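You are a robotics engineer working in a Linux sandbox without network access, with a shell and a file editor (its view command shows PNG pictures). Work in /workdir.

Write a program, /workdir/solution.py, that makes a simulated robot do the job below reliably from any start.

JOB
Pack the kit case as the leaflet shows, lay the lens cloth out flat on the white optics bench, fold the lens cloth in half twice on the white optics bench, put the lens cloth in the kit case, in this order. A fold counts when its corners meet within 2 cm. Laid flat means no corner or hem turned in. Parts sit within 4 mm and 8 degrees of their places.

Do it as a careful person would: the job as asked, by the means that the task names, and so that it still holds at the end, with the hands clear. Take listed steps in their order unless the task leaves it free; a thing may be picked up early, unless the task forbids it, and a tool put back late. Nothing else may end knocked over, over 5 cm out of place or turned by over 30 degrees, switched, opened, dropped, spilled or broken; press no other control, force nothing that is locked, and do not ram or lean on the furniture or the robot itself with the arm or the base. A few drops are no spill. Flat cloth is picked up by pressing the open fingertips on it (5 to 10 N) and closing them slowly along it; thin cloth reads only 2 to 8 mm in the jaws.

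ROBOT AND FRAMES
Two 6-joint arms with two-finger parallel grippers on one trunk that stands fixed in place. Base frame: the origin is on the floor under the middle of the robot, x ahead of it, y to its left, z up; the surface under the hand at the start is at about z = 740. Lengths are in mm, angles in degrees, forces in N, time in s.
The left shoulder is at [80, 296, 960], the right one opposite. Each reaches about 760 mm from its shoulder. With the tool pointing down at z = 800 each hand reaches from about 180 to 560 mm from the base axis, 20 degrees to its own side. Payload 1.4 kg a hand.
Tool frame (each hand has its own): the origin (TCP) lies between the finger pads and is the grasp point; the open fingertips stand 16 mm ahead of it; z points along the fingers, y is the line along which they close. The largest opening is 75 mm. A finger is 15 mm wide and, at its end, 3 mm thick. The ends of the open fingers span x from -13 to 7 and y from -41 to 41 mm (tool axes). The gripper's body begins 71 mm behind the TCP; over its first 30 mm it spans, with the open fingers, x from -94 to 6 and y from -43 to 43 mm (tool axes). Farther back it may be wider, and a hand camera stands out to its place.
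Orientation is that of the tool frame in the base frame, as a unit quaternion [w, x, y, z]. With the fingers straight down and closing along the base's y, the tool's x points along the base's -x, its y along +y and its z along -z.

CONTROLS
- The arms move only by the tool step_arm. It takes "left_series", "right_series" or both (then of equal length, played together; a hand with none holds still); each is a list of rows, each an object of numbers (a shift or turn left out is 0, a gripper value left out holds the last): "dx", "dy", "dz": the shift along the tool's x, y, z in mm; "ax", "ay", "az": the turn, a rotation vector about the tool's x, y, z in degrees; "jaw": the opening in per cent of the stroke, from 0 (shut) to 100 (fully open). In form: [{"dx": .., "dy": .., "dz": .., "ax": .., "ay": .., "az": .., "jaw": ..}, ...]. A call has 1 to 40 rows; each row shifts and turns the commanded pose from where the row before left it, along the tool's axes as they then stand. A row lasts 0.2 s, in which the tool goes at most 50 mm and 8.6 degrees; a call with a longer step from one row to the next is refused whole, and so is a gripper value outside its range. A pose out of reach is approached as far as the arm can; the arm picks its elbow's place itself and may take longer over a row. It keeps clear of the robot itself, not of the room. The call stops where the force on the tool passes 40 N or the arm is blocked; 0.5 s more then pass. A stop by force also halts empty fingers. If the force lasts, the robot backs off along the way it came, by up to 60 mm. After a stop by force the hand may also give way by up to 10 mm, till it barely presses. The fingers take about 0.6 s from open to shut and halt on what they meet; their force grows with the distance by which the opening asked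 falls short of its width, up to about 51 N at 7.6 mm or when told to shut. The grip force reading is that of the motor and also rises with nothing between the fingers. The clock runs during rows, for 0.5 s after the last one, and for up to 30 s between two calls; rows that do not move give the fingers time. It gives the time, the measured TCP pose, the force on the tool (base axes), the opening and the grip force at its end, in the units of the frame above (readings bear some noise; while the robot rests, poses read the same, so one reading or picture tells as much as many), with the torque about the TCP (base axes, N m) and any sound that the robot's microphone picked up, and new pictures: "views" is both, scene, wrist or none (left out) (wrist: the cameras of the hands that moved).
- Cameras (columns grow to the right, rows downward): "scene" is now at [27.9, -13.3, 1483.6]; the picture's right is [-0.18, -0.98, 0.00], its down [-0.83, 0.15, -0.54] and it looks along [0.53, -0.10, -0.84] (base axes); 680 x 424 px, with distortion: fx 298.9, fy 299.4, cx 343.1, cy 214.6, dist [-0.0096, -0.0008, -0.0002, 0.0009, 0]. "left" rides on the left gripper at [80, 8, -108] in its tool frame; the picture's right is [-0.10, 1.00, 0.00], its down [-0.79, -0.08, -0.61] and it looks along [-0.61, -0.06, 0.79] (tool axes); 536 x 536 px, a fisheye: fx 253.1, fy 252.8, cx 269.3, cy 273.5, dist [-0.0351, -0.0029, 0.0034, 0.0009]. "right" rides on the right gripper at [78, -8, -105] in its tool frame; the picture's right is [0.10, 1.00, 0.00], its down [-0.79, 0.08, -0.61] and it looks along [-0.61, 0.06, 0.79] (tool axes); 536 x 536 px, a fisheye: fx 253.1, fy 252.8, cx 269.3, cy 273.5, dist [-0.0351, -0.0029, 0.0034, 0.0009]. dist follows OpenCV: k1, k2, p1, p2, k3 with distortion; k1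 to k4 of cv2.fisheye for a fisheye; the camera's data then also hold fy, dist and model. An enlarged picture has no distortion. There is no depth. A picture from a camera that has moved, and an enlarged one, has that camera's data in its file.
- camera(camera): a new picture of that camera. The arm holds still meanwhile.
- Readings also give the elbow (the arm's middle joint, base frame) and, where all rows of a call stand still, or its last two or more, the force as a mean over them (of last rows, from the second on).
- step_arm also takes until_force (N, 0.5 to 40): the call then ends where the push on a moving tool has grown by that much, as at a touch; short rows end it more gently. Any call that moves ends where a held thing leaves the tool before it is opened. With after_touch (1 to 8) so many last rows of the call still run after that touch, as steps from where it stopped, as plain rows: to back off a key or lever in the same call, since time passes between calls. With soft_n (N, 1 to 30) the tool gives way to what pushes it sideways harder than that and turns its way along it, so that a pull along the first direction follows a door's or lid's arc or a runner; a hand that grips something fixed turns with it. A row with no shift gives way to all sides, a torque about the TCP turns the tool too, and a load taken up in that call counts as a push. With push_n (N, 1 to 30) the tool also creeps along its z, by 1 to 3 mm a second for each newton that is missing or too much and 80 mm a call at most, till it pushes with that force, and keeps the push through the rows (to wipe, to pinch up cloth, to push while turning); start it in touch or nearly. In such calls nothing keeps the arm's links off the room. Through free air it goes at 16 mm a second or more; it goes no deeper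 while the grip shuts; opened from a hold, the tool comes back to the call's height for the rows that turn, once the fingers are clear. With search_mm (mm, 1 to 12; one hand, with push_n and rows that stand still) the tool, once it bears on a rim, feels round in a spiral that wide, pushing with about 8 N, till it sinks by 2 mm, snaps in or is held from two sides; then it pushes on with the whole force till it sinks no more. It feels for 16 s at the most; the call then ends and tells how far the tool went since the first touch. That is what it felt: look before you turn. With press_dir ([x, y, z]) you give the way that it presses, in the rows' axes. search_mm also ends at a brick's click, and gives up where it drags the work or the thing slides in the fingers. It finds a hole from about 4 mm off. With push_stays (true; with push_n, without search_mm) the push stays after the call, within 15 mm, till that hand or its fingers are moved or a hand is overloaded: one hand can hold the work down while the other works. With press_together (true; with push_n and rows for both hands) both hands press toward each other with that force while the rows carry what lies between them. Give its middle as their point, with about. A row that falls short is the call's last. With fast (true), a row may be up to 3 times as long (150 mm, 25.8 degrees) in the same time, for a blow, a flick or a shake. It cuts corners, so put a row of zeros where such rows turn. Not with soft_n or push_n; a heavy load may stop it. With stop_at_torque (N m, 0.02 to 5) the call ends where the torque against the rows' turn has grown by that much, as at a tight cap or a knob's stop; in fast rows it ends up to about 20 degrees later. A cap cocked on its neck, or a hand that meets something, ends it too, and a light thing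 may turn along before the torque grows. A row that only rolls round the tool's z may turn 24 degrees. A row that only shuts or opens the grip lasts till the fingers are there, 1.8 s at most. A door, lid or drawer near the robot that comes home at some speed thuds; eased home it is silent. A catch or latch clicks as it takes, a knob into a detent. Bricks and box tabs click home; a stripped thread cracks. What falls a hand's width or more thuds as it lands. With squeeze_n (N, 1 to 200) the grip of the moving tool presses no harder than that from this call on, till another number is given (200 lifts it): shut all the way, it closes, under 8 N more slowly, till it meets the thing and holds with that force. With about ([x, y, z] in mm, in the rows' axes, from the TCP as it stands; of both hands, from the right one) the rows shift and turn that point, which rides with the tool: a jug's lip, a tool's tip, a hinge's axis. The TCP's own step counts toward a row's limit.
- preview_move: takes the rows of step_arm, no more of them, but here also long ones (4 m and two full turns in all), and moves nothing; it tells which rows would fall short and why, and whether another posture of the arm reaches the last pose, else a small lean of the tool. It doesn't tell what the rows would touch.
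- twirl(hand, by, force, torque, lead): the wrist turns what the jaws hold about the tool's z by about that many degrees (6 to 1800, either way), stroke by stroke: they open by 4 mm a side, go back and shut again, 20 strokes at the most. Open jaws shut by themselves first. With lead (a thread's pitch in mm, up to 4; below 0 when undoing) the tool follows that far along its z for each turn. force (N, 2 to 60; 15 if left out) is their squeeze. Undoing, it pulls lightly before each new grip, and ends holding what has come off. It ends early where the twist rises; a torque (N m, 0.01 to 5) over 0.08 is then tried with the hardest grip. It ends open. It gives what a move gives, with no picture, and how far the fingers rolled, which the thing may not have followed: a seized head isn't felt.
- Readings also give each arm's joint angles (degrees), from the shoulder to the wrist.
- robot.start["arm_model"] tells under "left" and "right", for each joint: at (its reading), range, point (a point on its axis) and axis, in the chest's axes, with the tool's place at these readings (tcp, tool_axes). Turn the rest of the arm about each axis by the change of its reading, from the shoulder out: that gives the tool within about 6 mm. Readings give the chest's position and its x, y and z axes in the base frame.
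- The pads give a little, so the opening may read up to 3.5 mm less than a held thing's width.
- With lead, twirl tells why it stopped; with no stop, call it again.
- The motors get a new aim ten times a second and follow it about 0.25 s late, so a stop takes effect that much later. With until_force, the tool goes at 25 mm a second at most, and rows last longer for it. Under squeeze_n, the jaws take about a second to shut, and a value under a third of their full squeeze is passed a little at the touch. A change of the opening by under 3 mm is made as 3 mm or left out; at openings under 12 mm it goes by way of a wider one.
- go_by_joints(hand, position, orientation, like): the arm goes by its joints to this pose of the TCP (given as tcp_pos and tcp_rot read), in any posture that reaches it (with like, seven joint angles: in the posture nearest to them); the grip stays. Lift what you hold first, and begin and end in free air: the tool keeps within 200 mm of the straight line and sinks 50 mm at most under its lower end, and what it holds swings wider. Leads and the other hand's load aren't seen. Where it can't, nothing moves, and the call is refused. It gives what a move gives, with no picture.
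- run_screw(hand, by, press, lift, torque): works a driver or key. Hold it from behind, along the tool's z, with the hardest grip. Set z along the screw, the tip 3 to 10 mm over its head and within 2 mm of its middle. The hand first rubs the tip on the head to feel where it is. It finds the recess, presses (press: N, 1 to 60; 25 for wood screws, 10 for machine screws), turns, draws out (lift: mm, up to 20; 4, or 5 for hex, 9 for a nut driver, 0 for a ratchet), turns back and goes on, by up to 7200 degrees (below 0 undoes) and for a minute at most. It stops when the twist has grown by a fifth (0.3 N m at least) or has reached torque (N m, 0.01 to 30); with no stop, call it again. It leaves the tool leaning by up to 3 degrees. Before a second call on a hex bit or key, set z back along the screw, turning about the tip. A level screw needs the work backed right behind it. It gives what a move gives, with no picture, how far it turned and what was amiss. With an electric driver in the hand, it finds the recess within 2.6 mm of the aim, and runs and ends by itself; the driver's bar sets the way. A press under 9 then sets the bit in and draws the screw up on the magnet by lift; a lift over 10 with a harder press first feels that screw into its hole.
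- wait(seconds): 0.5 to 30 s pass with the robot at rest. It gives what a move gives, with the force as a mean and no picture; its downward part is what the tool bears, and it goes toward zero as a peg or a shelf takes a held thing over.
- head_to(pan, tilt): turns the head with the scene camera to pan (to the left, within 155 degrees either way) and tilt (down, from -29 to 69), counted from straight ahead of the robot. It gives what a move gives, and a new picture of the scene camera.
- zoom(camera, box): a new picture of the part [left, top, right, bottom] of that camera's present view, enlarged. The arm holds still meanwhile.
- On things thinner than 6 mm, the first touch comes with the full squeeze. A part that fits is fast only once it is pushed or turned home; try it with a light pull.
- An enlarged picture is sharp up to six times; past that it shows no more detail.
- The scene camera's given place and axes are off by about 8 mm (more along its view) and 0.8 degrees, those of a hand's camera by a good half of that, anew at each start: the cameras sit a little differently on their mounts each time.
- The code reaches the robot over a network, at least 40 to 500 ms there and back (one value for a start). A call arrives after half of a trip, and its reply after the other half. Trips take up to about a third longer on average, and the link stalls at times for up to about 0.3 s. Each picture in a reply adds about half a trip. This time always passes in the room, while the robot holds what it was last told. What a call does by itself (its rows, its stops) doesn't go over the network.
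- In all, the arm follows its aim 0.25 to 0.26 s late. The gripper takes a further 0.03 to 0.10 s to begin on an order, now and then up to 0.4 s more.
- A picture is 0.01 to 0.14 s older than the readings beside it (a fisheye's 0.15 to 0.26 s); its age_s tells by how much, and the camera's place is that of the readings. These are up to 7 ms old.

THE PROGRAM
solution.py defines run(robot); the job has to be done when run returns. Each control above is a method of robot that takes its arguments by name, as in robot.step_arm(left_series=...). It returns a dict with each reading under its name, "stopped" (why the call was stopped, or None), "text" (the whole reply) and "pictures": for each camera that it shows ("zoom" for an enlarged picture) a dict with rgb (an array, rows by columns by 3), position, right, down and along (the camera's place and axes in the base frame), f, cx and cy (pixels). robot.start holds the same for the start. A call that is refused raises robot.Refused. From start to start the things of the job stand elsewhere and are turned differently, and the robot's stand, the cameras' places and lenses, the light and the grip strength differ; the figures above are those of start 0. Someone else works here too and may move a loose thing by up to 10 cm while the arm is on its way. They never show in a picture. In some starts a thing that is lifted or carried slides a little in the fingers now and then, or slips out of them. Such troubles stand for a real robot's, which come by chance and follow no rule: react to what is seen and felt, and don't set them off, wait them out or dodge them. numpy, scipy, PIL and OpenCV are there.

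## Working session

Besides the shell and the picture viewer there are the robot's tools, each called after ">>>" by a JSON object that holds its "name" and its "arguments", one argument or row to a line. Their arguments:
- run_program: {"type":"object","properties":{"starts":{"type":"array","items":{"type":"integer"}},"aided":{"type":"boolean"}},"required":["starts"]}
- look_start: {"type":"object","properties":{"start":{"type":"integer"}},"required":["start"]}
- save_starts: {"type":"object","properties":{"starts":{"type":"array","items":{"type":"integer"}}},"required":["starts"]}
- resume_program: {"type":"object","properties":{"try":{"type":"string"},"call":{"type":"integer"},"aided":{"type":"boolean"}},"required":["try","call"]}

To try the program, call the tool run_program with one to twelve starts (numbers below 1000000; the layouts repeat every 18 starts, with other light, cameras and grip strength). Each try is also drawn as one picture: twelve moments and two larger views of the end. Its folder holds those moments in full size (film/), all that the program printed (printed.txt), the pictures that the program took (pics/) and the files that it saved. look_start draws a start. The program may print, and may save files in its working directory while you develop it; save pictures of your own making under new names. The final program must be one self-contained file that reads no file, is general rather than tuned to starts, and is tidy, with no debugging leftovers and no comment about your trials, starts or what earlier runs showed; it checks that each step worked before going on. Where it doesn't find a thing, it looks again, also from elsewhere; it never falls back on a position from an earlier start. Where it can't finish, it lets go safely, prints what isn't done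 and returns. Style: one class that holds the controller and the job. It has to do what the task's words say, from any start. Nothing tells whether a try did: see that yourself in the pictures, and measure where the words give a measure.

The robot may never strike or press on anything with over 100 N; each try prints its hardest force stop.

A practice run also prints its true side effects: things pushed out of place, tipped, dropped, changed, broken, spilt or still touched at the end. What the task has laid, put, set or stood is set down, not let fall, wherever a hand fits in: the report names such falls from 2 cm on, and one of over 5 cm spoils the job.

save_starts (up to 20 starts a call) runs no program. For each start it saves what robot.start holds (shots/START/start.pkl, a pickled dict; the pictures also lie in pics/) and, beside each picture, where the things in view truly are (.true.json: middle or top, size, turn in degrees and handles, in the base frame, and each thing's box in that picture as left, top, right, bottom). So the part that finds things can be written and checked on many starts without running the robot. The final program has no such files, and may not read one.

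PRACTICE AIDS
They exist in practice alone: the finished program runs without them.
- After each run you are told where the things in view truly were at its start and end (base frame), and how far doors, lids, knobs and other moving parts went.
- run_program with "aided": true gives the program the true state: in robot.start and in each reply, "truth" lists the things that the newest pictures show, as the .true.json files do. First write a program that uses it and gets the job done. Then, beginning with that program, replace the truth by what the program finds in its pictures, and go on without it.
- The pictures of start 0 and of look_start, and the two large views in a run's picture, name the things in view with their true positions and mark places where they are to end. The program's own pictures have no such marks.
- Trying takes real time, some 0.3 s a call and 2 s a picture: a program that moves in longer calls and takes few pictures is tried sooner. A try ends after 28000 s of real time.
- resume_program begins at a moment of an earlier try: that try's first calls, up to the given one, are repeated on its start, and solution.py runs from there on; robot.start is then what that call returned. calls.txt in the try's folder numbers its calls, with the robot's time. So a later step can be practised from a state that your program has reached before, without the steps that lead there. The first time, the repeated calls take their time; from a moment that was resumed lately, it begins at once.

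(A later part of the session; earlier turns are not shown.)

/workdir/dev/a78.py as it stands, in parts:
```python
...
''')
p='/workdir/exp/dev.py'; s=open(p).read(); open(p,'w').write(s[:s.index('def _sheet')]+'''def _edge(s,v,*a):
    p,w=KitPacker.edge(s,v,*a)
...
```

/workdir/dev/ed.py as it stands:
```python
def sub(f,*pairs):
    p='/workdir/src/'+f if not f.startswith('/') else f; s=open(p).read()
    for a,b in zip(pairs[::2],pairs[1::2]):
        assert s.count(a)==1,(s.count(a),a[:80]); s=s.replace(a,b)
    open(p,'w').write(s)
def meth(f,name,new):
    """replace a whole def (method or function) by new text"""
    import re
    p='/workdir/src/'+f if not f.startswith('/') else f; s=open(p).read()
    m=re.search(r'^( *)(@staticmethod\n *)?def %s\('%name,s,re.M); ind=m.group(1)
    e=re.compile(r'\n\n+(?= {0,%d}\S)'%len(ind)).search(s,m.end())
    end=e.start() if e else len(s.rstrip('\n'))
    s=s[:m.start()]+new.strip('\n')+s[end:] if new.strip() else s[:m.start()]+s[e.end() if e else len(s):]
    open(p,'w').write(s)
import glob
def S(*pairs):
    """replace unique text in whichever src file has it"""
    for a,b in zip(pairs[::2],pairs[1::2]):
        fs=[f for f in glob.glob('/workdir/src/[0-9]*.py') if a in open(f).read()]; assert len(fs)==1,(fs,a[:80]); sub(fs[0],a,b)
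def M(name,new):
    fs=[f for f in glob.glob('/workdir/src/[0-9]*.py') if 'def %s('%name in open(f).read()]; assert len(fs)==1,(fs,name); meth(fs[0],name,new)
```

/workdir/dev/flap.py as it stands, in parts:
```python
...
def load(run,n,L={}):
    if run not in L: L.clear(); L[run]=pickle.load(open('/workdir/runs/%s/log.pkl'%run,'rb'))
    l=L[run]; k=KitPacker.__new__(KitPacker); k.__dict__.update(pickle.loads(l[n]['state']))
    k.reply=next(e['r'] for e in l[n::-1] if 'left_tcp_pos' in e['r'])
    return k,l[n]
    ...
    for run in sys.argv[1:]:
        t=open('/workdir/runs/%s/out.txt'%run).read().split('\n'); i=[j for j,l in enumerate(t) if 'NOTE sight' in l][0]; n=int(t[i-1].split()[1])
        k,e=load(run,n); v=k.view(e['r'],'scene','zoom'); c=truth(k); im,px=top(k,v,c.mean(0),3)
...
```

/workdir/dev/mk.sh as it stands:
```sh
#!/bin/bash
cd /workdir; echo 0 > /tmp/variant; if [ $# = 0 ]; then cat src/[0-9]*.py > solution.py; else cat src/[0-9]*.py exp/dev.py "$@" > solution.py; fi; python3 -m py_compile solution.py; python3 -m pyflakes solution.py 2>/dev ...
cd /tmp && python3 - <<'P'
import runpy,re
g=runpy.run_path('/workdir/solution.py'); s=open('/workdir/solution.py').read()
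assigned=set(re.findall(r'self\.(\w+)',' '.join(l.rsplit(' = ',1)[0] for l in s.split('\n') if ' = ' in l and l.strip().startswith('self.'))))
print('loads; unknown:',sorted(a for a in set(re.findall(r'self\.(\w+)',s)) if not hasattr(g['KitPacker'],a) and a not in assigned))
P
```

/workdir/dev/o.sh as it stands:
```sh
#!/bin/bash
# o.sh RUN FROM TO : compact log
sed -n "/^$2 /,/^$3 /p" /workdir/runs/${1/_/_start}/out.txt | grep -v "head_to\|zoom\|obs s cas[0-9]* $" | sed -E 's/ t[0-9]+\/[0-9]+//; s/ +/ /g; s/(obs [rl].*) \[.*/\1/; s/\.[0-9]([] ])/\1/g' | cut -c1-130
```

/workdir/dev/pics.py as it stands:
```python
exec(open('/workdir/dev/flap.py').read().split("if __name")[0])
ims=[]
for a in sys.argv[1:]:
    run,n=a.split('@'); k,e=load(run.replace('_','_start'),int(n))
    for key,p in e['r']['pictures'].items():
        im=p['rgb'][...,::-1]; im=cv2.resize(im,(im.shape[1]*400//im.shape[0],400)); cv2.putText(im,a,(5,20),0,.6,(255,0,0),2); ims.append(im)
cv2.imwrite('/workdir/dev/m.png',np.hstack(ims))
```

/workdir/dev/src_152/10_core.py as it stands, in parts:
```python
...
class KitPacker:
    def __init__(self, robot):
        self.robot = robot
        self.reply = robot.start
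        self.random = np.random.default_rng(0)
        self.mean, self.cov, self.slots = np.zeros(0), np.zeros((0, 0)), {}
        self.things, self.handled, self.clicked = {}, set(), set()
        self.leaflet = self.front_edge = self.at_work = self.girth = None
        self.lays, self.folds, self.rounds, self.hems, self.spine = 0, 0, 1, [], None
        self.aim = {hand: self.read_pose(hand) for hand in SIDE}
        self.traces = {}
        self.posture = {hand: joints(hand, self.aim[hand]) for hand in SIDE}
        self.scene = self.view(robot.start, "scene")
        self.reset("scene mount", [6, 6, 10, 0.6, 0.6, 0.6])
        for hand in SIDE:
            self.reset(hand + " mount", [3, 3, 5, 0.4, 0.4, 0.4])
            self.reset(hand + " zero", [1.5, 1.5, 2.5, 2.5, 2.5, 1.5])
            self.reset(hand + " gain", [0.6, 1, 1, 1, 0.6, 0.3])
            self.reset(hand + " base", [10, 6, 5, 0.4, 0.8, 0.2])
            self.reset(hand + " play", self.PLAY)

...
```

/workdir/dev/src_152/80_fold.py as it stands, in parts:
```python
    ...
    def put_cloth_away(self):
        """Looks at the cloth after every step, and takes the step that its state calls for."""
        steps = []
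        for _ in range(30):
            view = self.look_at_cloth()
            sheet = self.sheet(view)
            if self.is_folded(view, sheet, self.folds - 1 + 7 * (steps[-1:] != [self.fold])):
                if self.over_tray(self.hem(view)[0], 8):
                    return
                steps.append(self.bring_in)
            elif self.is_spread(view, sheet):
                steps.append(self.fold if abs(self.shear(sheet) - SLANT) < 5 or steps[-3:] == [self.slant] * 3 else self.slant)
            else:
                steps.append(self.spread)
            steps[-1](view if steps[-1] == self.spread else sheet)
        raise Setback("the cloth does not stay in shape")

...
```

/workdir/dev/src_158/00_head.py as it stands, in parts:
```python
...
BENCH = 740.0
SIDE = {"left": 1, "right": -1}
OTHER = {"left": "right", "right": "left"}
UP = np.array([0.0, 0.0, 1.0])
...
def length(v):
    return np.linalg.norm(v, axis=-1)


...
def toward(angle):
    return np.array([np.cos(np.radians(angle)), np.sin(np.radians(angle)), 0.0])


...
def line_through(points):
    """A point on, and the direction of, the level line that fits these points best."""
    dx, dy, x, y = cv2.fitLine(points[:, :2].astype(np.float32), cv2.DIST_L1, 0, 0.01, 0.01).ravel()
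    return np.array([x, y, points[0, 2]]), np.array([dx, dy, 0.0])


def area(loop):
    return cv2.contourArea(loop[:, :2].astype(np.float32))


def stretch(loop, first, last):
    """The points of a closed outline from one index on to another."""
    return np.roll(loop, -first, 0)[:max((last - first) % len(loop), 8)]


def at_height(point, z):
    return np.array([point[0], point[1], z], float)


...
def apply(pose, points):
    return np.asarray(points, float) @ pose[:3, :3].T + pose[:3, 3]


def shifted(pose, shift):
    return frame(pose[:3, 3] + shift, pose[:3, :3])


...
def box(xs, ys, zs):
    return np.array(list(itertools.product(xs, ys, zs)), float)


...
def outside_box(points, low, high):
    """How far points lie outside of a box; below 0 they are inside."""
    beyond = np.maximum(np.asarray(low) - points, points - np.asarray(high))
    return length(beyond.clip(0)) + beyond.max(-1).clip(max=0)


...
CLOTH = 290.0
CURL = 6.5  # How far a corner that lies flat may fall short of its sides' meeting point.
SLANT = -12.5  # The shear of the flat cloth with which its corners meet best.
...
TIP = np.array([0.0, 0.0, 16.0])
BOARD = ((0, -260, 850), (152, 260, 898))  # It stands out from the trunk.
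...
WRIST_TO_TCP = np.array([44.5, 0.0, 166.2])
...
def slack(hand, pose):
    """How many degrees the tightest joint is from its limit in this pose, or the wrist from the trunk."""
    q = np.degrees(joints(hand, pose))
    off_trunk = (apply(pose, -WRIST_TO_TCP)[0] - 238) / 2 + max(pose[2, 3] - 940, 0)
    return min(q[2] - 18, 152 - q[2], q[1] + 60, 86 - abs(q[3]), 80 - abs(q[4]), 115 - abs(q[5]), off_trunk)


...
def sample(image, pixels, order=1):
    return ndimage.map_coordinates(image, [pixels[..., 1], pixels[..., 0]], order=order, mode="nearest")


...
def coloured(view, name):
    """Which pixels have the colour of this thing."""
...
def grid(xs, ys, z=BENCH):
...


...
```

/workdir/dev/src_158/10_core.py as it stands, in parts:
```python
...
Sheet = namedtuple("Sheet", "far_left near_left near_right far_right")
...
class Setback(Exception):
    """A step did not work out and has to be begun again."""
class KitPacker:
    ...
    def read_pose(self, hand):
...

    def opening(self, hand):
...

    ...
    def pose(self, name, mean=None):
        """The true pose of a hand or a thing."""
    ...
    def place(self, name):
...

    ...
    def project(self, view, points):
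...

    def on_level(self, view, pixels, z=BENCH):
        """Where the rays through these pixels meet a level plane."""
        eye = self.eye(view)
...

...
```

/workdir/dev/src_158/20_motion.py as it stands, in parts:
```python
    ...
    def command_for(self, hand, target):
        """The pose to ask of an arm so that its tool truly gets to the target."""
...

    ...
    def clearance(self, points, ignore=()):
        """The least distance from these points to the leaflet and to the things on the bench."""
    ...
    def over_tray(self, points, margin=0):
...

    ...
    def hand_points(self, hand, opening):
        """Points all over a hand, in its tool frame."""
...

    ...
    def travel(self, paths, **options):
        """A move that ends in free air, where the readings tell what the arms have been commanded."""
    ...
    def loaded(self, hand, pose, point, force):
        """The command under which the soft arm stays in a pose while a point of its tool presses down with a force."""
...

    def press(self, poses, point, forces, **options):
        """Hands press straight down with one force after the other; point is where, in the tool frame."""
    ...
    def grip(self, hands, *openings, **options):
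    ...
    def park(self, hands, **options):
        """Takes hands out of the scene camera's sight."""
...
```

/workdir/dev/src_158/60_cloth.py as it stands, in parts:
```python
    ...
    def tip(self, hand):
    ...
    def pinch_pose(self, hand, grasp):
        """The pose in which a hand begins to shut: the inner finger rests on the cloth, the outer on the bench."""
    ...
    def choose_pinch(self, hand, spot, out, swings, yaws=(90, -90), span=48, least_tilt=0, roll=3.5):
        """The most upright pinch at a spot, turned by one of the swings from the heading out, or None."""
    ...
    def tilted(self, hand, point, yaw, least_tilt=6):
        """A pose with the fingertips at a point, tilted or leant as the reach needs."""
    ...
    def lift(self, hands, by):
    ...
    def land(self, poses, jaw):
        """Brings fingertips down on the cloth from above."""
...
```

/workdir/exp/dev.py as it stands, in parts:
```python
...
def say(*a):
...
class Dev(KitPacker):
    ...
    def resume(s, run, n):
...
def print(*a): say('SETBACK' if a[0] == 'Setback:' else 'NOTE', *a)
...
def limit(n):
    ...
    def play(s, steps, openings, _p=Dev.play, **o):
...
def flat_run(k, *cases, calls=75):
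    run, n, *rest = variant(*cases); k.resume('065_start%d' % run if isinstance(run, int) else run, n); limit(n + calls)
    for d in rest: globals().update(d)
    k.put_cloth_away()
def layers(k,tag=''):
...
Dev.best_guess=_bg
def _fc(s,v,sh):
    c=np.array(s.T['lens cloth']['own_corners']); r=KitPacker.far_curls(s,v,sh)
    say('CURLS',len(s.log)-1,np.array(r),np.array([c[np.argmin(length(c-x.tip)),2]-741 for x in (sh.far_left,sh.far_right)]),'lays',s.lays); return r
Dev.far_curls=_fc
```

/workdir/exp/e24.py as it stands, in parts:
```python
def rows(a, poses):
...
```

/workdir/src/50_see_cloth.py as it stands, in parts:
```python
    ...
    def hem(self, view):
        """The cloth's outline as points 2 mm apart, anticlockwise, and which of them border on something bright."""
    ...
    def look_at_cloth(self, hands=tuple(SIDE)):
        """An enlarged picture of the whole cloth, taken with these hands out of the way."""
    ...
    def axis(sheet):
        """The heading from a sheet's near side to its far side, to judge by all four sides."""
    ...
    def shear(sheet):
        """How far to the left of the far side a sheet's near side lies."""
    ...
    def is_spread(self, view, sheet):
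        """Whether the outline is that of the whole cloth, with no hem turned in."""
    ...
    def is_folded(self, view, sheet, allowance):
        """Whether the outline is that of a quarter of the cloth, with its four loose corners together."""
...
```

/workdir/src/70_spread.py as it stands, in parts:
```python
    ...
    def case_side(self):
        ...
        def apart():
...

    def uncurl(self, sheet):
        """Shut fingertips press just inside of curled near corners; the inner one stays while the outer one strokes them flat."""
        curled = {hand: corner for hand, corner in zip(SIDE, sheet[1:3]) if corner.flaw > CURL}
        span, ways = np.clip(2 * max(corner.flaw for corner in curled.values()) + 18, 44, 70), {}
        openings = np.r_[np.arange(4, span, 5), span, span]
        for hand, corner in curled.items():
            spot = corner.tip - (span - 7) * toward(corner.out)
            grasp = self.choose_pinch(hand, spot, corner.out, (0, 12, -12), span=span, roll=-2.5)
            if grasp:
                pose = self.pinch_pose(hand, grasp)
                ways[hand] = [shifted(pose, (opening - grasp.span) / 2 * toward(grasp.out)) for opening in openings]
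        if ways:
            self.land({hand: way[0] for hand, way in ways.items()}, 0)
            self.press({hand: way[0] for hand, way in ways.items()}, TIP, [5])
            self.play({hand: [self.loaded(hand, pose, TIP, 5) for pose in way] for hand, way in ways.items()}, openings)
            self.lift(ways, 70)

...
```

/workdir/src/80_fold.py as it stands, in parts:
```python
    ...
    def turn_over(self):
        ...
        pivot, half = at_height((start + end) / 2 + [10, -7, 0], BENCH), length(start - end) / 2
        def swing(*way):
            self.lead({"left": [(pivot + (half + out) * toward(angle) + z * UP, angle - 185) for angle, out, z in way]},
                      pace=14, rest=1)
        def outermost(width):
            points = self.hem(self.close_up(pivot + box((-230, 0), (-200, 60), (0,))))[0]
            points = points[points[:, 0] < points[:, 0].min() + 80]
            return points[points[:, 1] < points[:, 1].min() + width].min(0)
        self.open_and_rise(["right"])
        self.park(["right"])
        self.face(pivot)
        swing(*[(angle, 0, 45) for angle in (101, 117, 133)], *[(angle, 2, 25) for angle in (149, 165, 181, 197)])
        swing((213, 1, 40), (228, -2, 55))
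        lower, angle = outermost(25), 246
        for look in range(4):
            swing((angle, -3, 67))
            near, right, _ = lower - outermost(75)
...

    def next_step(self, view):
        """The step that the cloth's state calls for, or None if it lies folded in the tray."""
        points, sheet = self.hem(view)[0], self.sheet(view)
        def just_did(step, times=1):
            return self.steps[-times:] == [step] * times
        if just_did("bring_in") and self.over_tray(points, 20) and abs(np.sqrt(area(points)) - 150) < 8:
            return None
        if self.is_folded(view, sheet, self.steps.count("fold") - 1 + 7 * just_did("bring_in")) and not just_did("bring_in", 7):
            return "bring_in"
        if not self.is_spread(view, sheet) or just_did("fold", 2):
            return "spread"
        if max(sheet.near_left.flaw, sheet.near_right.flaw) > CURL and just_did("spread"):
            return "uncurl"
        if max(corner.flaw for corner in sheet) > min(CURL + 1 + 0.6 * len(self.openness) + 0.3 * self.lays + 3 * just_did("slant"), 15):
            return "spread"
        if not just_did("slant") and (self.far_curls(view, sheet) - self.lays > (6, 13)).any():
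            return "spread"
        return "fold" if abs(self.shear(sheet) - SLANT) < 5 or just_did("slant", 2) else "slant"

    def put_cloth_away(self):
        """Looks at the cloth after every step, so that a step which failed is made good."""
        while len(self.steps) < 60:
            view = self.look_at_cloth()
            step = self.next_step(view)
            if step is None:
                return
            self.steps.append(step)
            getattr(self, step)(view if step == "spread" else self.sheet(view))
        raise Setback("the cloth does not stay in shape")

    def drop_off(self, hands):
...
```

View /workdir/dev/m.png

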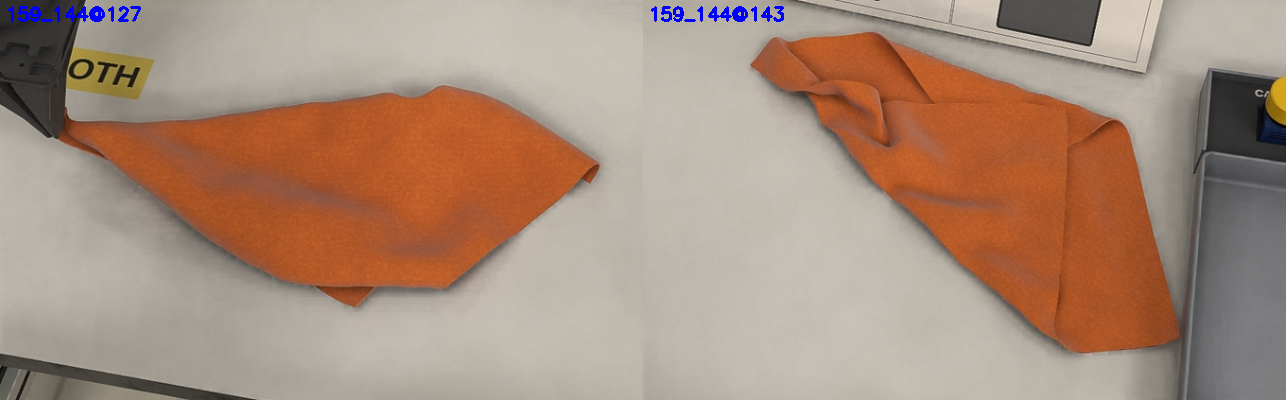

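```bash
cd /workdir; dev/o.sh 159_145 313 342 | cut -c1-130; cat > dev/t.py <<'E'
exec(open('/workdir/dev/flap.py').read().split("if __name")[0])
k,e=load('154_start118',131); r=e['r']; print({a:b for a,b in r.items() if 'reach' in a or 'joint' in a or 'elbow' in a})
E
python3 dev/t.py; grep -h -B4 "stopped on its way down" runs/159_start13[89]/out.txt runs/159_start140/out.txt | cut -c1-150 | head -40
```

```text
313 l [372 15 802] yaw -0 tilt 6 F [0 0 0] op 19 
314 l [247 515 977] yaw 30 tilt 6 F [-2 -2 -2] op 19 
CURLS 314 [ 33. -21] [0. 0.] lays 8
STEP 314 spread
315 l [320 132 814] yaw -90 tilt 10 F [0 0 0] op 39 
315 r [325 -99. 813] yaw 90 tilt 10 F [0 0 0] op 39 
NOTE sight [ 1. -1.] 0 f1
NOTE sight [-3. 4.] -2 f1
316 l [320 132 812] yaw -91 tilt 10 F [ 0 0 -1] op 36 
316 r [321 -95 812] yaw -270 tilt 10 F [1 0 0] op 36 
317 l [322 129 783] yaw -90 tilt 10 F [0 0 0] op 36 
317 r [323 -95 781] yaw -270 tilt 10 F [ 0 -1 1] op 36 
318 l [322 131 758. ] yaw -90 tilt 10 F [-1 0 0] op 36 
318 r [320 -94 758] yaw -270 tilt 10 F [-1 0 0] op 36 
NOTE land l [-1 -0 0] r [-0 0. 1. ]
319 l [320 130 757] yaw -90 tilt 10 F [ 0 0 10] op 36 
319 r [320 -96 757] yaw 90 tilt 10 F [-2 0 9] op 36 
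320 l [333 130 759. ] yaw -90 tilt 10 F [-1 -1 1] op 3 squee=200 
320 r [338 -91 760] yaw -270 tilt 11 F [0 1 2] op 0 squee=200 
321 r [337 -93. 785] yaw -270 tilt 11 F [2 1 0] op 20 
322 r [333 -91 809] yaw -270 tilt 11 F [1 1 0] op 36 
323 r [331 -94 781] yaw -270 tilt 10 F [0 0 0] op 36 
324 r [330 -93 759] yaw -270 tilt 11 F [-1 -1 2] op 36 
NOTE land r [1 0 1]
325 r [330 -94 758] yaw 90 tilt 11 F [1 0 8] op 36 
326 r [342. -94 759] yaw 90 tilt 10 F [0 0 1] op 0 squee=200 
327 r [340 -94 785] yaw -270 tilt 10 F [ 0 -1 -1] op 20 
328 r [338 -91 810] yaw -270 tilt 11 F [0 0 0] op 36 
329 r [336 -93 782] yaw -270 tilt 10 F [0 0 1] op 36 
330 r [337 -93 759] yaw -270 tilt 10 F [0 0 3] op 36 
NOTE land r [0 0 1]
331 r [336 -93 758] yaw -270 tilt 10 F [0 0 9] op 36 
332 r [348 -94 758] yaw -270 tilt 10 F [-1 0 2] op 1 squee=200 
NOTE pinch 332 l [336 127 743] yaw -91 tilt 10 op 1 r [349 -92 743] yaw 90 tilt 10 op 1.5
333 l [330 128 805] yaw -91 tilt 10 F [ 1 0 -1] op 1 
333 r [346 -95 805] yaw -270 tilt 10 F [-2 -1 0] op 1 
334 l [ 368 131 1064] yaw -79 tilt 29 F [ 0 1 -2] op 1 
334 r [ 372 -93 1061] yaw 77 tilt 30 F [1 1 2] op 1 
335 l [ 368 134 1067] yaw -79 tilt 29 F [ 2 -3 1] op 1 
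335 r [ 370 -97 1066] yaw 78 tilt 30 F [1 2 1] op 1 
336 l [257 132 970] yaw -81 tilt 13 F [ 1 -1 0] op 1 
336 r [262 -92 969] yaw 80 tilt 11 F [0 1 0] op 1 
337 l [578. 129 798] yaw -71 tilt 22 F [-6 1 0] op 1 
337 r [581 -99 797] yaw 70 tilt 30 F [-6 -1 0] op 1 
338 l [578 128 798] yaw -71 tilt 22 F [0 0 0] op 36 
338 r [581 -98 796] yaw 71 tilt 30 F [1 0 0] op 36 
339 l [573 126 862. ] yaw -72 tilt 23 F [ 1 -1 0] op 36 
339 r [ 579 -100 859] yaw 71 tilt 32 F [ 2 1 -1] op 36 
340 l [251 518 978] yaw 29 tilt 6 F [-1 -2 -1] op 36 
340 r [ 247 -517 981] yaw -30 tilt 7 F [-1 1 0] op 36 
{'left_joint angles': [4.5, -24.7, 0.0, 103.0, 87.1, 85.3, -73.5], 'left_elbow': [-30.0, 307.2, 1200.0], 'left hand out of reach, approached as far as the arm can': 'row 5 (row 5: joint 4 at its end (1 is at the shoulder); short by 16.0 mm and 4.0 degrees)', 'right_joint angles': [53.4, -1.2, 0.0, 89.3, 62.7, 74.2, -19.7], 'right_elbow': [69.0, -288.0, 1224.0], "left joints allow a turn about the tool's z of": [10.0, -160.0], "right joints allow a turn about the tool's z of": [140.0, -100.0]}
NOTE land r [-1.7 -1.2  1.1]
163 t401/765 r [363.4  75.5 758.7] yaw -247 tilt 9 F [ 0 -2  8] op 47.7    
164 t405/775 r [373.3  81.6 759.1] yaw -247 tilt 10 F [0 0 8] op 1.9 squee=200 REACH  
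165 t406/778 r [373.3  81.6 759.1] yaw -247 tilt 10 F [ 0 -1  7] op 1.9  REACH  
SETBACK Setback: a hand was stopped on its way down to the cloth
--
184 t410/759 r [257.4 -96.  778.8] yaw -49 tilt 4 F [0 1 0] op 47.8    
185 t412/760 r [257.  -95.2 757.4] yaw -49 tilt 4 F [ 0 -3  6] op 48.1    
NOTE land r [1.  0.2 0.4]
186 t413/761 r [256.5 -96.  756.7] yaw -48 tilt 3 F [ 0 -1  8] op 47.8  REACH  
SETBACK Setback: a hand was stopped on its way down to the cloth
--
195 t430/776 r [ 255.5 -108.1  774.6] yaw -225 tilt 24 F [ 1 -1  1] op 47.8  REACH  
NOTE land l [ 0.5 -0.6  8.7] r [-0.2 -0.  16.6]
196 t431/777 l [264.7  84.4 760.8] yaw -95 tilt 21 F [-1  1  1] op 47.6  REACH  
196 t431/777 r [ 255.4 -108.1  774.6] yaw -225 tilt 24 F [0 0 0] op 47.8  REACH  
SETBACK Setback: a hand was stopped on its way down to the cloth
--
337 t744/1269 r [265.7 -89.9 759. ] yaw -238 tilt 21 F [ 0 -1  5] op 47.6    
NOTE land l [ 1.7 -0.2 -1.1] r [1.7 0.5 0.9]
338 t745/1271 l [276.3 160.7 755.8] yaw -94 tilt 10 F [2 0 7] op 47.6  REACH  
338 t745/1271 r [265.6 -91.1 758.5] yaw -238 tilt 21 F [1 1 4] op 47.6  REACH  
SETBACK Setback: a hand was stopped on its way down to the cloth
--
351 t775/1294 r [269.7 -93.4 758.7] yaw -224 tilt 19 F [-1  0  4] op 47.6    
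NOTE land l [-0.3  0.9  0.6] r [1.7 0.7 0.6]
352 t776/1295 l [272.5 162.1 755.7] yaw -94 tilt 9 F [1 0 2] op 47.6  REACH  
352 t776/1295 r [269.4 -93.1 758.6] yaw -224 tilt 18 F [0 1 5] op 47.6  REACH  
SETBACK Setback: a hand was stopped on its way down to the cloth
--
365 t807/1316 r [264.2 -89.7 758.9] yaw -238 tilt 21 F [-1 -1  4] op 48.6    
NOTE land l [-0.2 -0.1 -0.7] r [0.4 0.8 0.8]
366 t808/1318 l [274.3 161.  755.5] yaw -94 tilt 10 F [1 0 6] op 47.6  REACH  
366 t808/1318 r [262.9 -90.  758.3] yaw -238 tilt 21 F [-1  0  4] op 48.4  REACH  
SETBACK Setback: a hand was stopped on its way down to the cloth
--
199 t517/883 r [261.5 -95.  770.2] yaw 48 tilt 10 F [0 1 1] op 47.6  REACH  
NOTE land l [1.2 0.1 8.2] r [-0.8  0.  12.5]
200 t518/883 l [275.1 124.5 760. ] yaw -96 tilt 9 F [0 0 0] op 47.6  REACH  
200 t518/883 r [261.4 -94.9 770.3] yaw 48 tilt 10 F [0 0 0] op 47.6  REACH  
```

```bash
cd /workdir; cat > dev/t.py <<'E'
exec(open('/workdir/dev/flap.py').read().split("if __name")[0])
for d in sorted(glob.glob('/workdir/runs/15[49]_start*')):
  run=d.split('/')[-1]; last=-9
  for l in open(d+'/out.txt'):
    if 'REACH' in l and int(l.split()[0])>last+3:
        n=last=int(l.split()[0]); k,e=load(run,n); r=e['r']
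        for h in SIDE:
            for a,b in r.items():
                if a.startswith(h+' hand out'):
                    p=k.read_pose(h); print(run[-3:],n,h[0],p[:3,3],'wrist',apply(p,-WRIST_TO_TCP),np.array(r[h+'_joint angles']),'board %.0f'%outside_box(apply(p,k.hand_points(h,k.opening(h))),*BOARD).min(),'sl %.0f'%slack(h,p),re.sub(r'.*?\(row \d+: ','',b,1)[:90])
E
python3 dev/t.py; ls runs/159_start145/film | tr '\n' ' '; grep -E "^(33[6-9]|34[0-2]) " runs/159_start145/calls.txt; python3 dev/pics.py 159_145@315 159_145@341
```

```text
118 131 l [ 248.  314. 1070.] wrist [ 216.  288. 1236.] [  4. -25.   0. 103.  87.  85. -74.] board 191 sl -15 joint 4 at its end (1 is at the shoulder); short by 16.0 mm and 4.0 degrees)
138 164 r [378.  71. 757.] wrist [369.  94. 927.] [ 52.  64.   0.  57.  56.  84. -64.] board 144 sl 16 the arm would meet the other arm; short by 10.0 mm and 1.0 degrees)
139 186 r [248. -79. 765.] wrist [ 262. -133.  928.] [ 40.  20.   0. 140.  13.  88.  91.] board -1 sl 12 the arm would meet the robot's body; short by 6.0 mm and 1.0 degrees)
139 195 r [244. -94. 782.] wrist [ 254. -131.  949.] [ 41.  15.   0. 139.  21.  64. -92.] board 5 sl 8 the arm would meet the robot's body; short by 8.0 mm and 0.0 degrees)
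139 338 r [253. -75. 767.] wrist [ 250. -109.  935.] [ 45.  18.   0. 139.   9.  68. -74.] board 11 sl 6 the arm would meet the robot's body; short by 9.0 mm and 1.0 degrees)
139 352 r [257. -77. 766.] wrist [ 252. -104.  936.] [ 45.  20.   0. 136.  16.  70. -89.] board 9 sl 7 the arm would meet the robot's body; short by 7.0 mm and 1.0 degrees)
139 366 r [250. -74. 766.] wrist [ 247. -107.  935.] [ 46.  18.   0. 139.  10.  68. -74.] board 8 sl 5 the arm would meet the robot's body; short by 8.0 mm and 2.0 degrees)
140 199 r [245. -88. 772.] wrist [248. -80. 944.] [ 50.  20.   0. 134.  14.  92.   3.] board -8 sl 5 the arm would meet the robot's body; short by 4.0 mm and 0.0 degrees)
140 211 r [246. -88. 769.] wrist [251. -79. 940.] [ 49.  21.   0. 133.  14.  92.   3.] board -6 sl 6 the arm would meet the robot's body; short by 8.0 mm and 0.0 degrees)
140 320 r [249. -71. 759.] wrist [250. -63. 931.] [ 51.  24.   0. 131.  12.  92.  -0.] board 5 sl 6 the arm would meet the robot's body; short by 3.0 mm and 0.0 degrees)
140 334 r [248. -70. 759.] wrist [250. -61. 931.] [ 52.  25.   0. 130.  13.  92.  -0.] board 4 sl 6 the arm would meet the robot's body; short by 5.0 mm and 1.0 degrees)
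140 348 r [248. -72. 759.] wrist [250. -63. 931.] [ 51.  25.   0. 130.  13.  91.  -0.] board 4 sl 6 the arm would meet the robot's body; short by 6.0 mm and 1.0 degrees)
140 362 r [250. -71. 759.] wrist [252. -62. 931.] [ 51.  25.   0. 130.  13.  91.  -0.] board 5 sl 7 the arm would meet the robot's body; short by 5.0 mm and 1.0 degrees)
140 376 r [249. -68. 759.] wrist [250. -61. 931.] [ 52.  25.   0. 130.  12.  92.   0.] board 4 sl 6 the arm would meet the robot's body; short by 9.0 mm and 1.0 degrees)
145 380 r [ 226. -246.  755.] wrist [ 270. -231.  921.] [ 18.  17.   0. 147.  18.  86. -15.] board 30 sl 16 the arm would meet the robot's body; short by 4.0 mm and 1.0 degrees)
145 388 r [ 221. -207.  760.] wrist [ 253. -192.  928.] [ 29.  14.   0. 148.  15.  89.   0.] board -9 sl 7 the arm would meet the robot's body; short by 3.0 mm and 0.0 degrees)
145 420 l [ 225. -168.  740.] wrist [ 252. -135.  907.] [ 66.  56.   0.  79.  29.  65. -54.] board 6 sl 7 the arm would meet the robot's body; short by 9.0 mm and 1.0 degrees)
00_0s.png 01_51s.png 02_89s.png 03_143s.png 04_229s.png 05_342s.png 06_461s.png 07_577s.png 08_667s.png 09_771s.png 10_844s.png 11_912s.png 336 757.2 s step_arm
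337 762.0 s step_arm
338 764.6 s step_arm
339 766.2 s step_arm
340 769.9 s step_arm
341 771.0 s head_to
342 771.1 s zoom/workdir/dev/t.py:10: DeprecationWarning: 'count' is passed as positional argument
  p=k.read_pose(h); print(run[-3:],n,h[0],p[:3,3],'wrist',apply(p,-WRIST_TO_TCP),np.array(r[h+'_joint angles']),'board %.0f'%outside_box(apply(p,k.hand_points(h,k.opening(h))),*BOARD).min(),'sl %.0f'%slack(h,p),re.sub(r'.*?\(row \d+: ','',b,1)[:90])
```

View /workdir/dev/m.png

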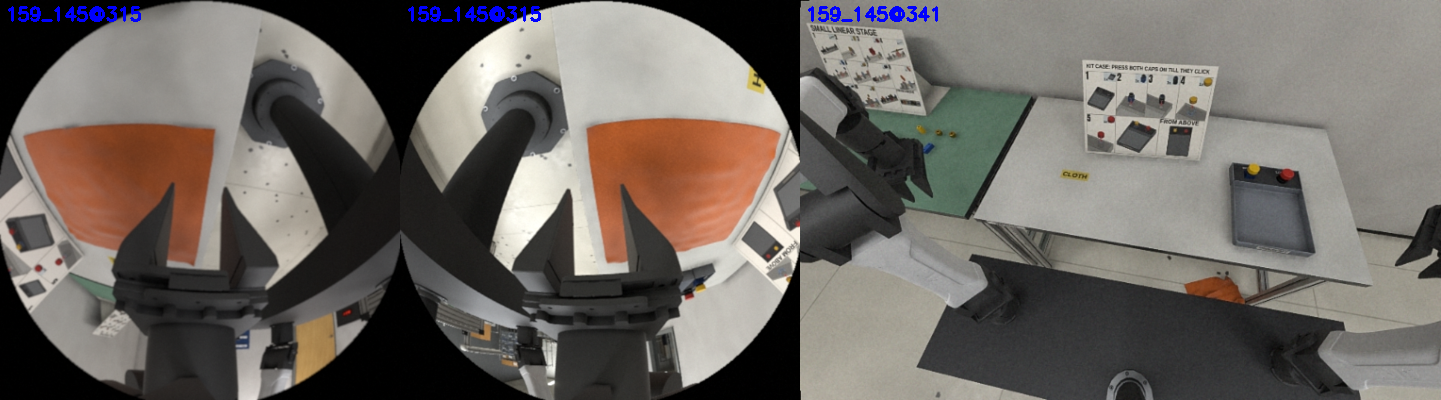

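```bash
cd /workdir; cat > /tmp/e.py <<'E'
exec(open('/workdir/dev/ed.py').read())
S('y = np.clip(self.case_side() + CLOTH / 2 + room, 20, 110)','y = max(self.case_side() + CLOTH / 2 + room, 20)',
'''        width = apart() + 5
''','''        width = apart() + 5
        y = min(y, 275 - width / 2)  # The left hand cannot come close in front of its shoulder.
''',
'''        body, other = self.hand_points(hand, span), OTHER[hand]
''','''        body, other = np.r_[self.hand_points(hand, span), TIP + grid([0], np.linspace(-span, span, 9) / 2, 0)[0]], OTHER[hand]
''',
'''                room = min(self.clearance(points), outside_box(points, *BOARD).min())
''','''                room = min(self.clearance(points), outside_box(apply(self.command_for(hand, pose), body), *BOARD).min() - 10)
''',
'''            if not self.play(steps, openings, squeeze_n=200)["stopped"]:''','''            if not self.play(steps, openings, squeeze_n=200)["stopped"] or all(map(self.holds_cloth, poses)):''',
'''        rims = [rim for rim in rims if len(rim) > 60 and length(self.on_level(view, rim.mean(0)) - [450, 0, BENCH]) < 750]
''','''        bench = (self.front_edge - 30, -750, 0), (900, 750, 1000)
        rims = [rim for rim in rims if len(rim) > 60 and outside_box(self.on_level(view, rim.mean(0)), *bench) < 0]
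''')
E
python3 /tmp/e.py; cat > exp/e60.py <<'E'
def main(k):
    k.resume('159_start145',338)
    k.travel({h:[shifted(k.pose(h),70*UP)] for h in SIDE},pace=18,views='both')
    k.travel({h:[shifted(k.pose(h),[-40,60*SIDE[h],40])] for h in SIDE},pace=18,views='both')
    k.travel({h:[shifted(k.pose(h),[-40,60*SIDE[h],20])] for h in SIDE},pace=18,views='both')
E
dev/mk.sh exp/e60.py; cat > dev/t.py <<'E'
exec(open('/workdir/dev/flap.py').read().split("if __name")[0])
for d in sorted(glob.glob('/workdir/runs/15[49]_start*')):
    run=d.split('/')[-1]; t=open(d+'/out.txt').read(); k,e=load(run,40); print(run[-3:],'edge %.0f'%(k.front_edge-(k.T['kit case']['centre'][0]-193)),end=' ')
    for m in re.finditer(r'^STEP (\d+) uncurl',t,re.M):
        n=int(m[1]); m2=re.search(r'^CLOTH (\d+)',t[m.end():],re.M)
        if not m2: continue
        a,b=(np.array(load(run,i)[0].T['lens cloth']['own_corners']) for i in (n,int(m2[1]))); j=np.argsort(a[:,0])[:2]
        print(*['%d>%d(%d)'%(a[i,2]-741,b[i,2]-741,length((a-b)[i,:2])) for i in j if length((a-b)[i])>1],end=' | ')
    print()
E
python3 dev/t.py
```

```text
loads; unknown: []
114 edge -9 
115 edge -1 
116 edge 1 0>0(4) | 
117 edge -7 9>6(2) 17>10(5) | 7>8(1) | 
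118 edge -7 
119 edge -8 
120 edge -3 
121 edge -3 
122 edge -5 
123 edge -13 
124 edge -13 
125 edge -11 
138 edge -1 10>4(7) | 
139 edge -3 10>8(8) | 12>9(6) | 
140 edge 1 
141 edge -13 9>7(5) | 0>3(3) | 
142 edge 0 0>0(4) | 7>6(2) | 0>4(2) | 5>3(5) 14>6(4) | 0>0(1) | 
143 edge -12 0>0(3) | 8>4(3) | 
144 edge 0 
145 edge -8 15>12(6) | 11>9(4) | 
146 edge -8 
147 edge -1 10>7(0) | 11>5(3) | 
148 edge -23 11>6(8) | 4>5(1) | 13>8(2) 17>11(4) | 
154 edge -11 0>0(5) | 
```

>>> {"name": "resume_program", "arguments": {
  "try": "159_start145",
  "call": 338,
  "aided": true
}}

```text
start 145: the program ran to its end; ended at 772 s after 3 calls; force stops 0; side effects: lens cloth is still touched; picture: runs/160_start145/film.png
truly, at the start (base frame, mm): vision camera middle [482.0, -136.0, 765.0], turned 140.0 degrees; camera lens middle [545.0, -20.0, 765.0], turned -37.0 degrees; dust cap middle [380.0, -102.0, 748.0], turned 70.0 degrees; lens cap middle [686.0, -204.0, 748.0], turned 78.0 degrees; lens cloth middle [482.0, 329.0, 760.0], its own corners [[452.0, 390.0, 741.0], [506.0, 338.0, 747.0], [555.0, 216.0, 741.0], [546.0, 269.0, 744.0]], 21% lying open; white optics bench top [605.0, -30.0, 740.0], turned -90.0 degrees; kit case top [460.0, -355.0, 744.0], turned -90.0 degrees; kit case middle [498.0, -355.0, 757.0], turned -90.0 degrees; leaflet middle [737.0, 77.0, 873.0], turned -85.0 degrees
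truly, at the end (base frame, mm): vision camera middle [606.0, -303.0, 769.0], turned 90.0 degrees; camera lens middle [606.0, -410.0, 769.0], turned -83.0 degrees; dust cap middle [606.0, -303.0, 798.0], turned 40.0 degrees; lens cap middle [606.0, -410.0, 796.0], turned 63.0 degrees; lens cloth middle [460.0, -77.0, 770.0], its own corners [[298.0, -164.0, 745.0], [400.0, 108.0, 748.0], [619.0, -72.0, 741.0], [482.0, -221.0, 903.0]], 72% lying open; white optics bench top [605.0, -30.0, 740.0], turned -90.0 degrees; kit case top [460.0, -355.0, 744.0], turned -90.0 degrees; kit case middle [498.0, -355.0, 757.0], turned -90.0 degrees; leaflet middle [737.0, 77.0, 873.0], turned -85.0 degrees
```

```bash
cd /workdir; cat > dev/t.py <<'E'
exec(open('/workdir/dev/flap.py').read().split("if __name")[0])
run=sys.argv[1]; rows=[]
for n in map(int,sys.argv[2:]):
    p=load(run,n)[1]['r']['pictures']; rows.append(np.vstack([cv2.resize(p['right']['rgb'][70:470,70:470],(450,450)),cv2.resize(p['scene']['rgb'][80:280,250:550],(450,300))]))
cv2.imwrite('/workdir/dev/m.png',np.hstack(rows)[...,::-1])
E
python3 dev/t.py 160_start145 339 340 341
```

```text
(no output)
```

View /workdir/dev/m.png

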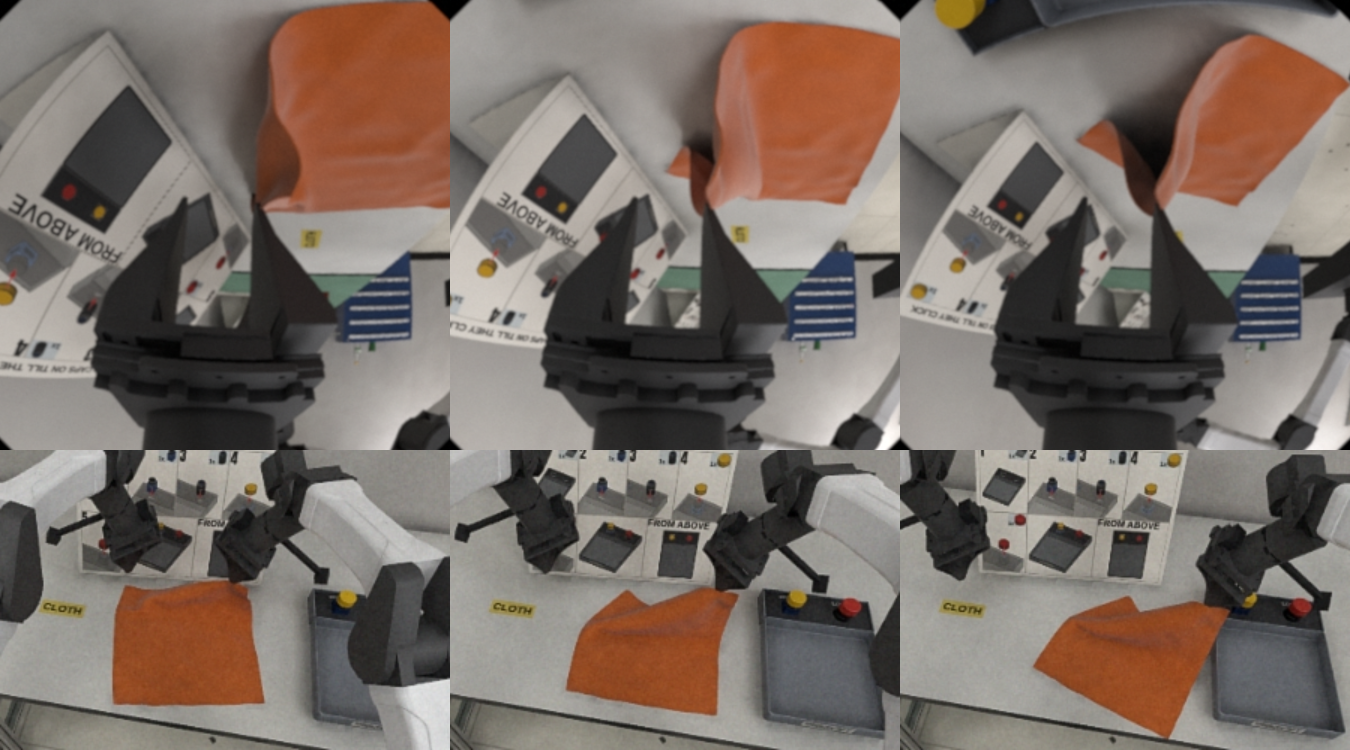

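```bash
cd /workdir; cat > /tmp/e.py <<'E'
exec(open('/workdir/dev/ed.py').read())
M('open_and_rise','''
    def snagged(self, hand):
        """Whether the last picture of a hand's camera shows cloth at the fingertips."""
        view, ahead = self.view(self.reply, hand), TIP + box((0,), range(-24, 25, 4), (4, 8, 12))
        return sample(coloured(view, "cloth"), self.project(view, apply(self.pose(hand), ahead)), 0).mean() > 0.08

    def let_go(self, hands):
        """Hands open, rise and turn away from the cloth; if it stays caught on a finger, it is shaken off."""
        self.grip(hands, 8, 16, 24, 36)
        self.lift(hands, 70)
        poses = {hand: self.tilted(hand, np.array([440, self.tip(hand)[1] + 30 * SIDE[hand], BENCH + 180]), 40 * SIDE[hand])
                 for hand in hands}
        self.travel({hand: [pose] for hand, pose in poses.items()}, views="wrist")
        for jolt in ([0, 0, -60], [50, 0, -40], [0, 0, -90], [-50, 0, -40]):
            ways = {hand: [shifted(pose, jolt), pose] * 3 for hand, pose in poses.items()}
            if any(map(self.snagged, hands)):
                self.travel(ways, pace=100, fast=True, views="wrist")
''')
import glob
for f in glob.glob('/workdir/src/*.py'):
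    s=open(f).read(); open(f,'w').write(s.replace('open_and_rise','let_go'))
M('far_curls','''
    def with_curls(self, view, sheet):
        """The sheet with the heights of its far corners counted as flaws; a hand looks at them from low down."""
        points, ahead = self.hem(view)[0], self.axis(sheet)
        far_hem = stretch(points, *(np.argmax(points @ toward(corner.out)) for corner in (sheet.far_right, sheet.far_left)))
        post = at_height((sheet.near_left.tip + sheet.near_right.tip) / 2 + 110 * toward(ahead), BENCH + 100)
        low_view = self.view(self.travel({"left": [self.tilted("left", post, ahead, 30)]}, jaw=0, views="wrist"), "left")
        levels = np.arange(-25, 40, 0.5)
        cloth = sample(coloured(low_view, "cloth"), self.project(low_view, far_hem[:, None] + levels[:, None] * UP), 0)
        self.park(["left"], jaw=40)
        skyline = np.c_[2 * np.arange(len(cloth)), np.where(cloth, levels, -25).max(1), np.zeros(len(cloth))]
        foot, along = line_through(skyline[15:-15])
        heights = 1.3 * np.cross(along * np.sign(along[0]), skyline - foot)[:, 2]
        curls = heights[-8:].max(), 0, 0, 0.6 * heights[:8].max()  # The far left corner is to end on top of the others.
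        return Sheet(*(corner._replace(flaw=max(corner.flaw, min(curl, 14))) for corner, curl in zip(sheet, curls)))
''')
M('uncurl','''
    def uncurl(self, sheet):
        """Shut fingertips press just inside of a curled corner; the inner one stays while the outer one strokes it flat."""
        for hand, corner in zip(("left", "left", "right", "right"), sheet):
            span = np.clip(2 * corner.flaw + 22, 44, 70)
            spot = corner.tip - (span - 7) * toward(corner.out)
            grasp = corner.flaw > CURL and self.choose_pinch(hand, spot, corner.out, (0, 12, -12, 24, -24), span=span, roll=-2.5)
            if grasp:
                pose, openings = self.pinch_pose(hand, grasp), np.r_[np.arange(4, span, 5), span, span]
                way = [shifted(pose, (opening - grasp.span) / 2 * toward(grasp.out)) for opening in openings]
                self.land({hand: way[0]}, 0)
                self.press({hand: way[0]}, TIP, [5])
                self.play({hand: [self.loaded(hand, pose, TIP, 5) for pose in way]}, openings)
                self.lift([hand], 70)
                self.park([hand])
''')
M('next_step','''
    def next_step(self, view):
        """The step that the cloth's state calls for, or None if it lies folded in the tray; and what the step works on."""
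        points, sheet = self.hem(view)[0], self.sheet(view)
        def just_did(step, times=1):
            return self.steps[-times:] == [step] * times
        if just_did(self.bring_in) and self.over_tray(points, 20) and abs(np.sqrt(area(points)) - 150) < 8:
            return None, None
        allowance = self.steps.count(self.fold) - 1 + 7 * just_did(self.bring_in)
        if self.is_folded(view, sheet, allowance) and not just_did(self.bring_in, 7):
            return self.bring_in, sheet
        if not self.is_spread(view, sheet) or just_did(self.fold, 2):
            return self.spread, view
        sheet = sheet if just_did(self.slant) else self.with_curls(view, sheet)
        flaw = max(corner.flaw for corner in sheet)
        if flaw > CURL and just_did(self.spread):
            return self.uncurl, sheet
        if flaw > min(CURL + 1.5 + 0.6 * len(self.openness) + 0.4 * self.lays + 3 * just_did(self.slant), 15):
            return self.spread, view
        return self.fold if abs(self.shear(sheet) - SLANT) < 5 or just_did(self.slant, 2) else self.slant, sheet
'''.replace('self.bring_in','"bring_in"').replace('self.fold','"fold"').replace('self.spread','"spread"').replace('self.slant','"slant"').replace('self.uncurl','"uncurl"'))
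M('put_cloth_away','''
    def put_cloth_away(self):
        """Looks at the cloth after every step, so that a step which failed is made good."""
        while len(self.steps) < 60:
            step, work = self.next_step(self.look_at_cloth())
            if step is None:
                return
            self.steps.append(step)
            getattr(self, step)(work)
        raise Setback("the cloth does not stay in shape")
''')
s=open('/workdir/exp/dev.py').read(); s=s[:s.index('def _fc(')]+'''def _fc(s,v,sh):
    c=np.array(s.T['lens cloth']['own_corners']); r=KitPacker.with_curls(s,v,sh)
    say('CURLS',len(s.log)-1,np.round([x.flaw for x in r]).astype(int),np.array([c[np.argmin(length(c-x.tip)),2]-741 for x in sh]).astype(int),s.steps[-1][:3],s.lays); return r
Dev.with_curls=_fc
def _sn(s,h):
    r=KitPacker.snagged(s,h)
    if r: say('SNAG',len(s.log)-1,h)
    return r
Dev.snagged=_sn
'''; open('/workdir/exp/dev.py','w').write(s)
E
python3 /tmp/e.py; cat > exp/e60.py <<'E'
def main(k):
    k.resume('159_start145',338); limit(385); k.steps=['spread']; k.lays=2; k.openness=[]
    k.let_go(SIDE); k.put_cloth_away()
E
dev/mk.sh exp/e60.py; cat > dev/t.py <<'E'
exec(open('/workdir/dev/flap.py').read().split("if __name")[0])
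np.set_printoptions(linewidth=200)
for run in ('159_start148','159_start141','159_start145','159_start154','159_start142','154_start124'):
    t=open('/workdir/runs/%s/out.txt'%run).read(); n=int(re.findall(r'^(\d+) zoom',t[:t.index('Done: finding')],re.M)[-1]); k,e=load(run,n); view=k.view(e['r'],'scene','zoom')
    case=k.place('case'); xs=np.arange(case[0]-193+24,case[0]-193-36,-2.)
    pixels = k.project(view, grid(xs, case[1] + np.arange(150, 600, 5))); pixels = pixels[:, ~sample(coloured(view, "cloth"), pixels, 0).any(0)]
    print(run[-3:],np.percentile(sample(view["rgb"].min(2), pixels), 70, axis=1).astype(int))
E
python3 dev/t.py
```

```text
loads; unknown: []
148 [182 183 182 182 183 182 182 182 182 182 181 182 181 181 180 180 180  61  63  69 149 143 144 145 142 142 144 144 144 144]
141 [126 127 126 124 124 122 120 119 116 115 113 109 106 105  69  55  56  99 124 126  36  41  41  41  42  41  41  41  41  41]
145 [162 162 162 163 162 161 161 161 161 163 160 161  57  50  54 101 119 120 120 122 121 123 126 128 128 128 130 131 131 132]
154 [151 150 149 148 148 147 146 146 145 144 143 144 144 144 144 145 141  99  50  54 123 126 125 125 125 125 126 127 127 127]
142 [156 156 156 156 155 156 156 156 156 156 155 155 155 154 154 154 154 126  48  48  52 112 116 117 118 119 119 121 122 122]
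124 [189 188 188 188 189 188 188 188 189 188 187 188 188 188 187 187 188 188 180 146  61  62 131 149 149 150 150 152 152 154]
```

>>> {"name": "resume_program", "arguments": {
  "try": "159_start145",
  "call": 338,
  "aided": true
}}

```text
start 145: the program ran to its end; ended at 873 s after 47 calls; force stops 0; side effects: lens cloth is still touched; picture: runs/161_start145/film.png
truly, at the start (base frame, mm): vision camera middle [482.0, -136.0, 765.0], turned 140.0 degrees; camera lens middle [545.0, -20.0, 765.0], turned -37.0 degrees; dust cap middle [380.0, -102.0, 748.0], turned 70.0 degrees; lens cap middle [686.0, -204.0, 748.0], turned 78.0 degrees; lens cloth middle [482.0, 329.0, 760.0], its own corners [[452.0, 390.0, 741.0], [506.0, 338.0, 747.0], [555.0, 216.0, 741.0], [546.0, 269.0, 744.0]], 21% lying open; white optics bench top [605.0, -30.0, 740.0], turned -90.0 degrees; kit case top [460.0, -355.0, 744.0], turned -90.0 degrees; kit case middle [498.0, -355.0, 757.0], turned -90.0 degrees; leaflet middle [737.0, 77.0, 873.0], turned -85.0 degrees
truly, at the end (base frame, mm): vision camera middle [606.0, -303.0, 769.0], turned 90.0 degrees; camera lens middle [606.0, -410.0, 769.0], turned -83.0 degrees; dust cap middle [606.0, -303.0, 798.0], turned 40.0 degrees; lens cap middle [606.0, -410.0, 796.0], turned 63.0 degrees; lens cloth middle [267.0, 162.0, 772.0], its own corners [[282.0, 16.0, 702.0], [265.0, 303.0, 700.0], [256.0, 302.0, 699.0], [269.0, 13.0, 704.0]], 8% lying open; white optics bench top [605.0, -30.0, 740.0], turned -90.0 degrees; kit case top [460.0, -355.0, 744.0], turned -90.0 degrees
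```

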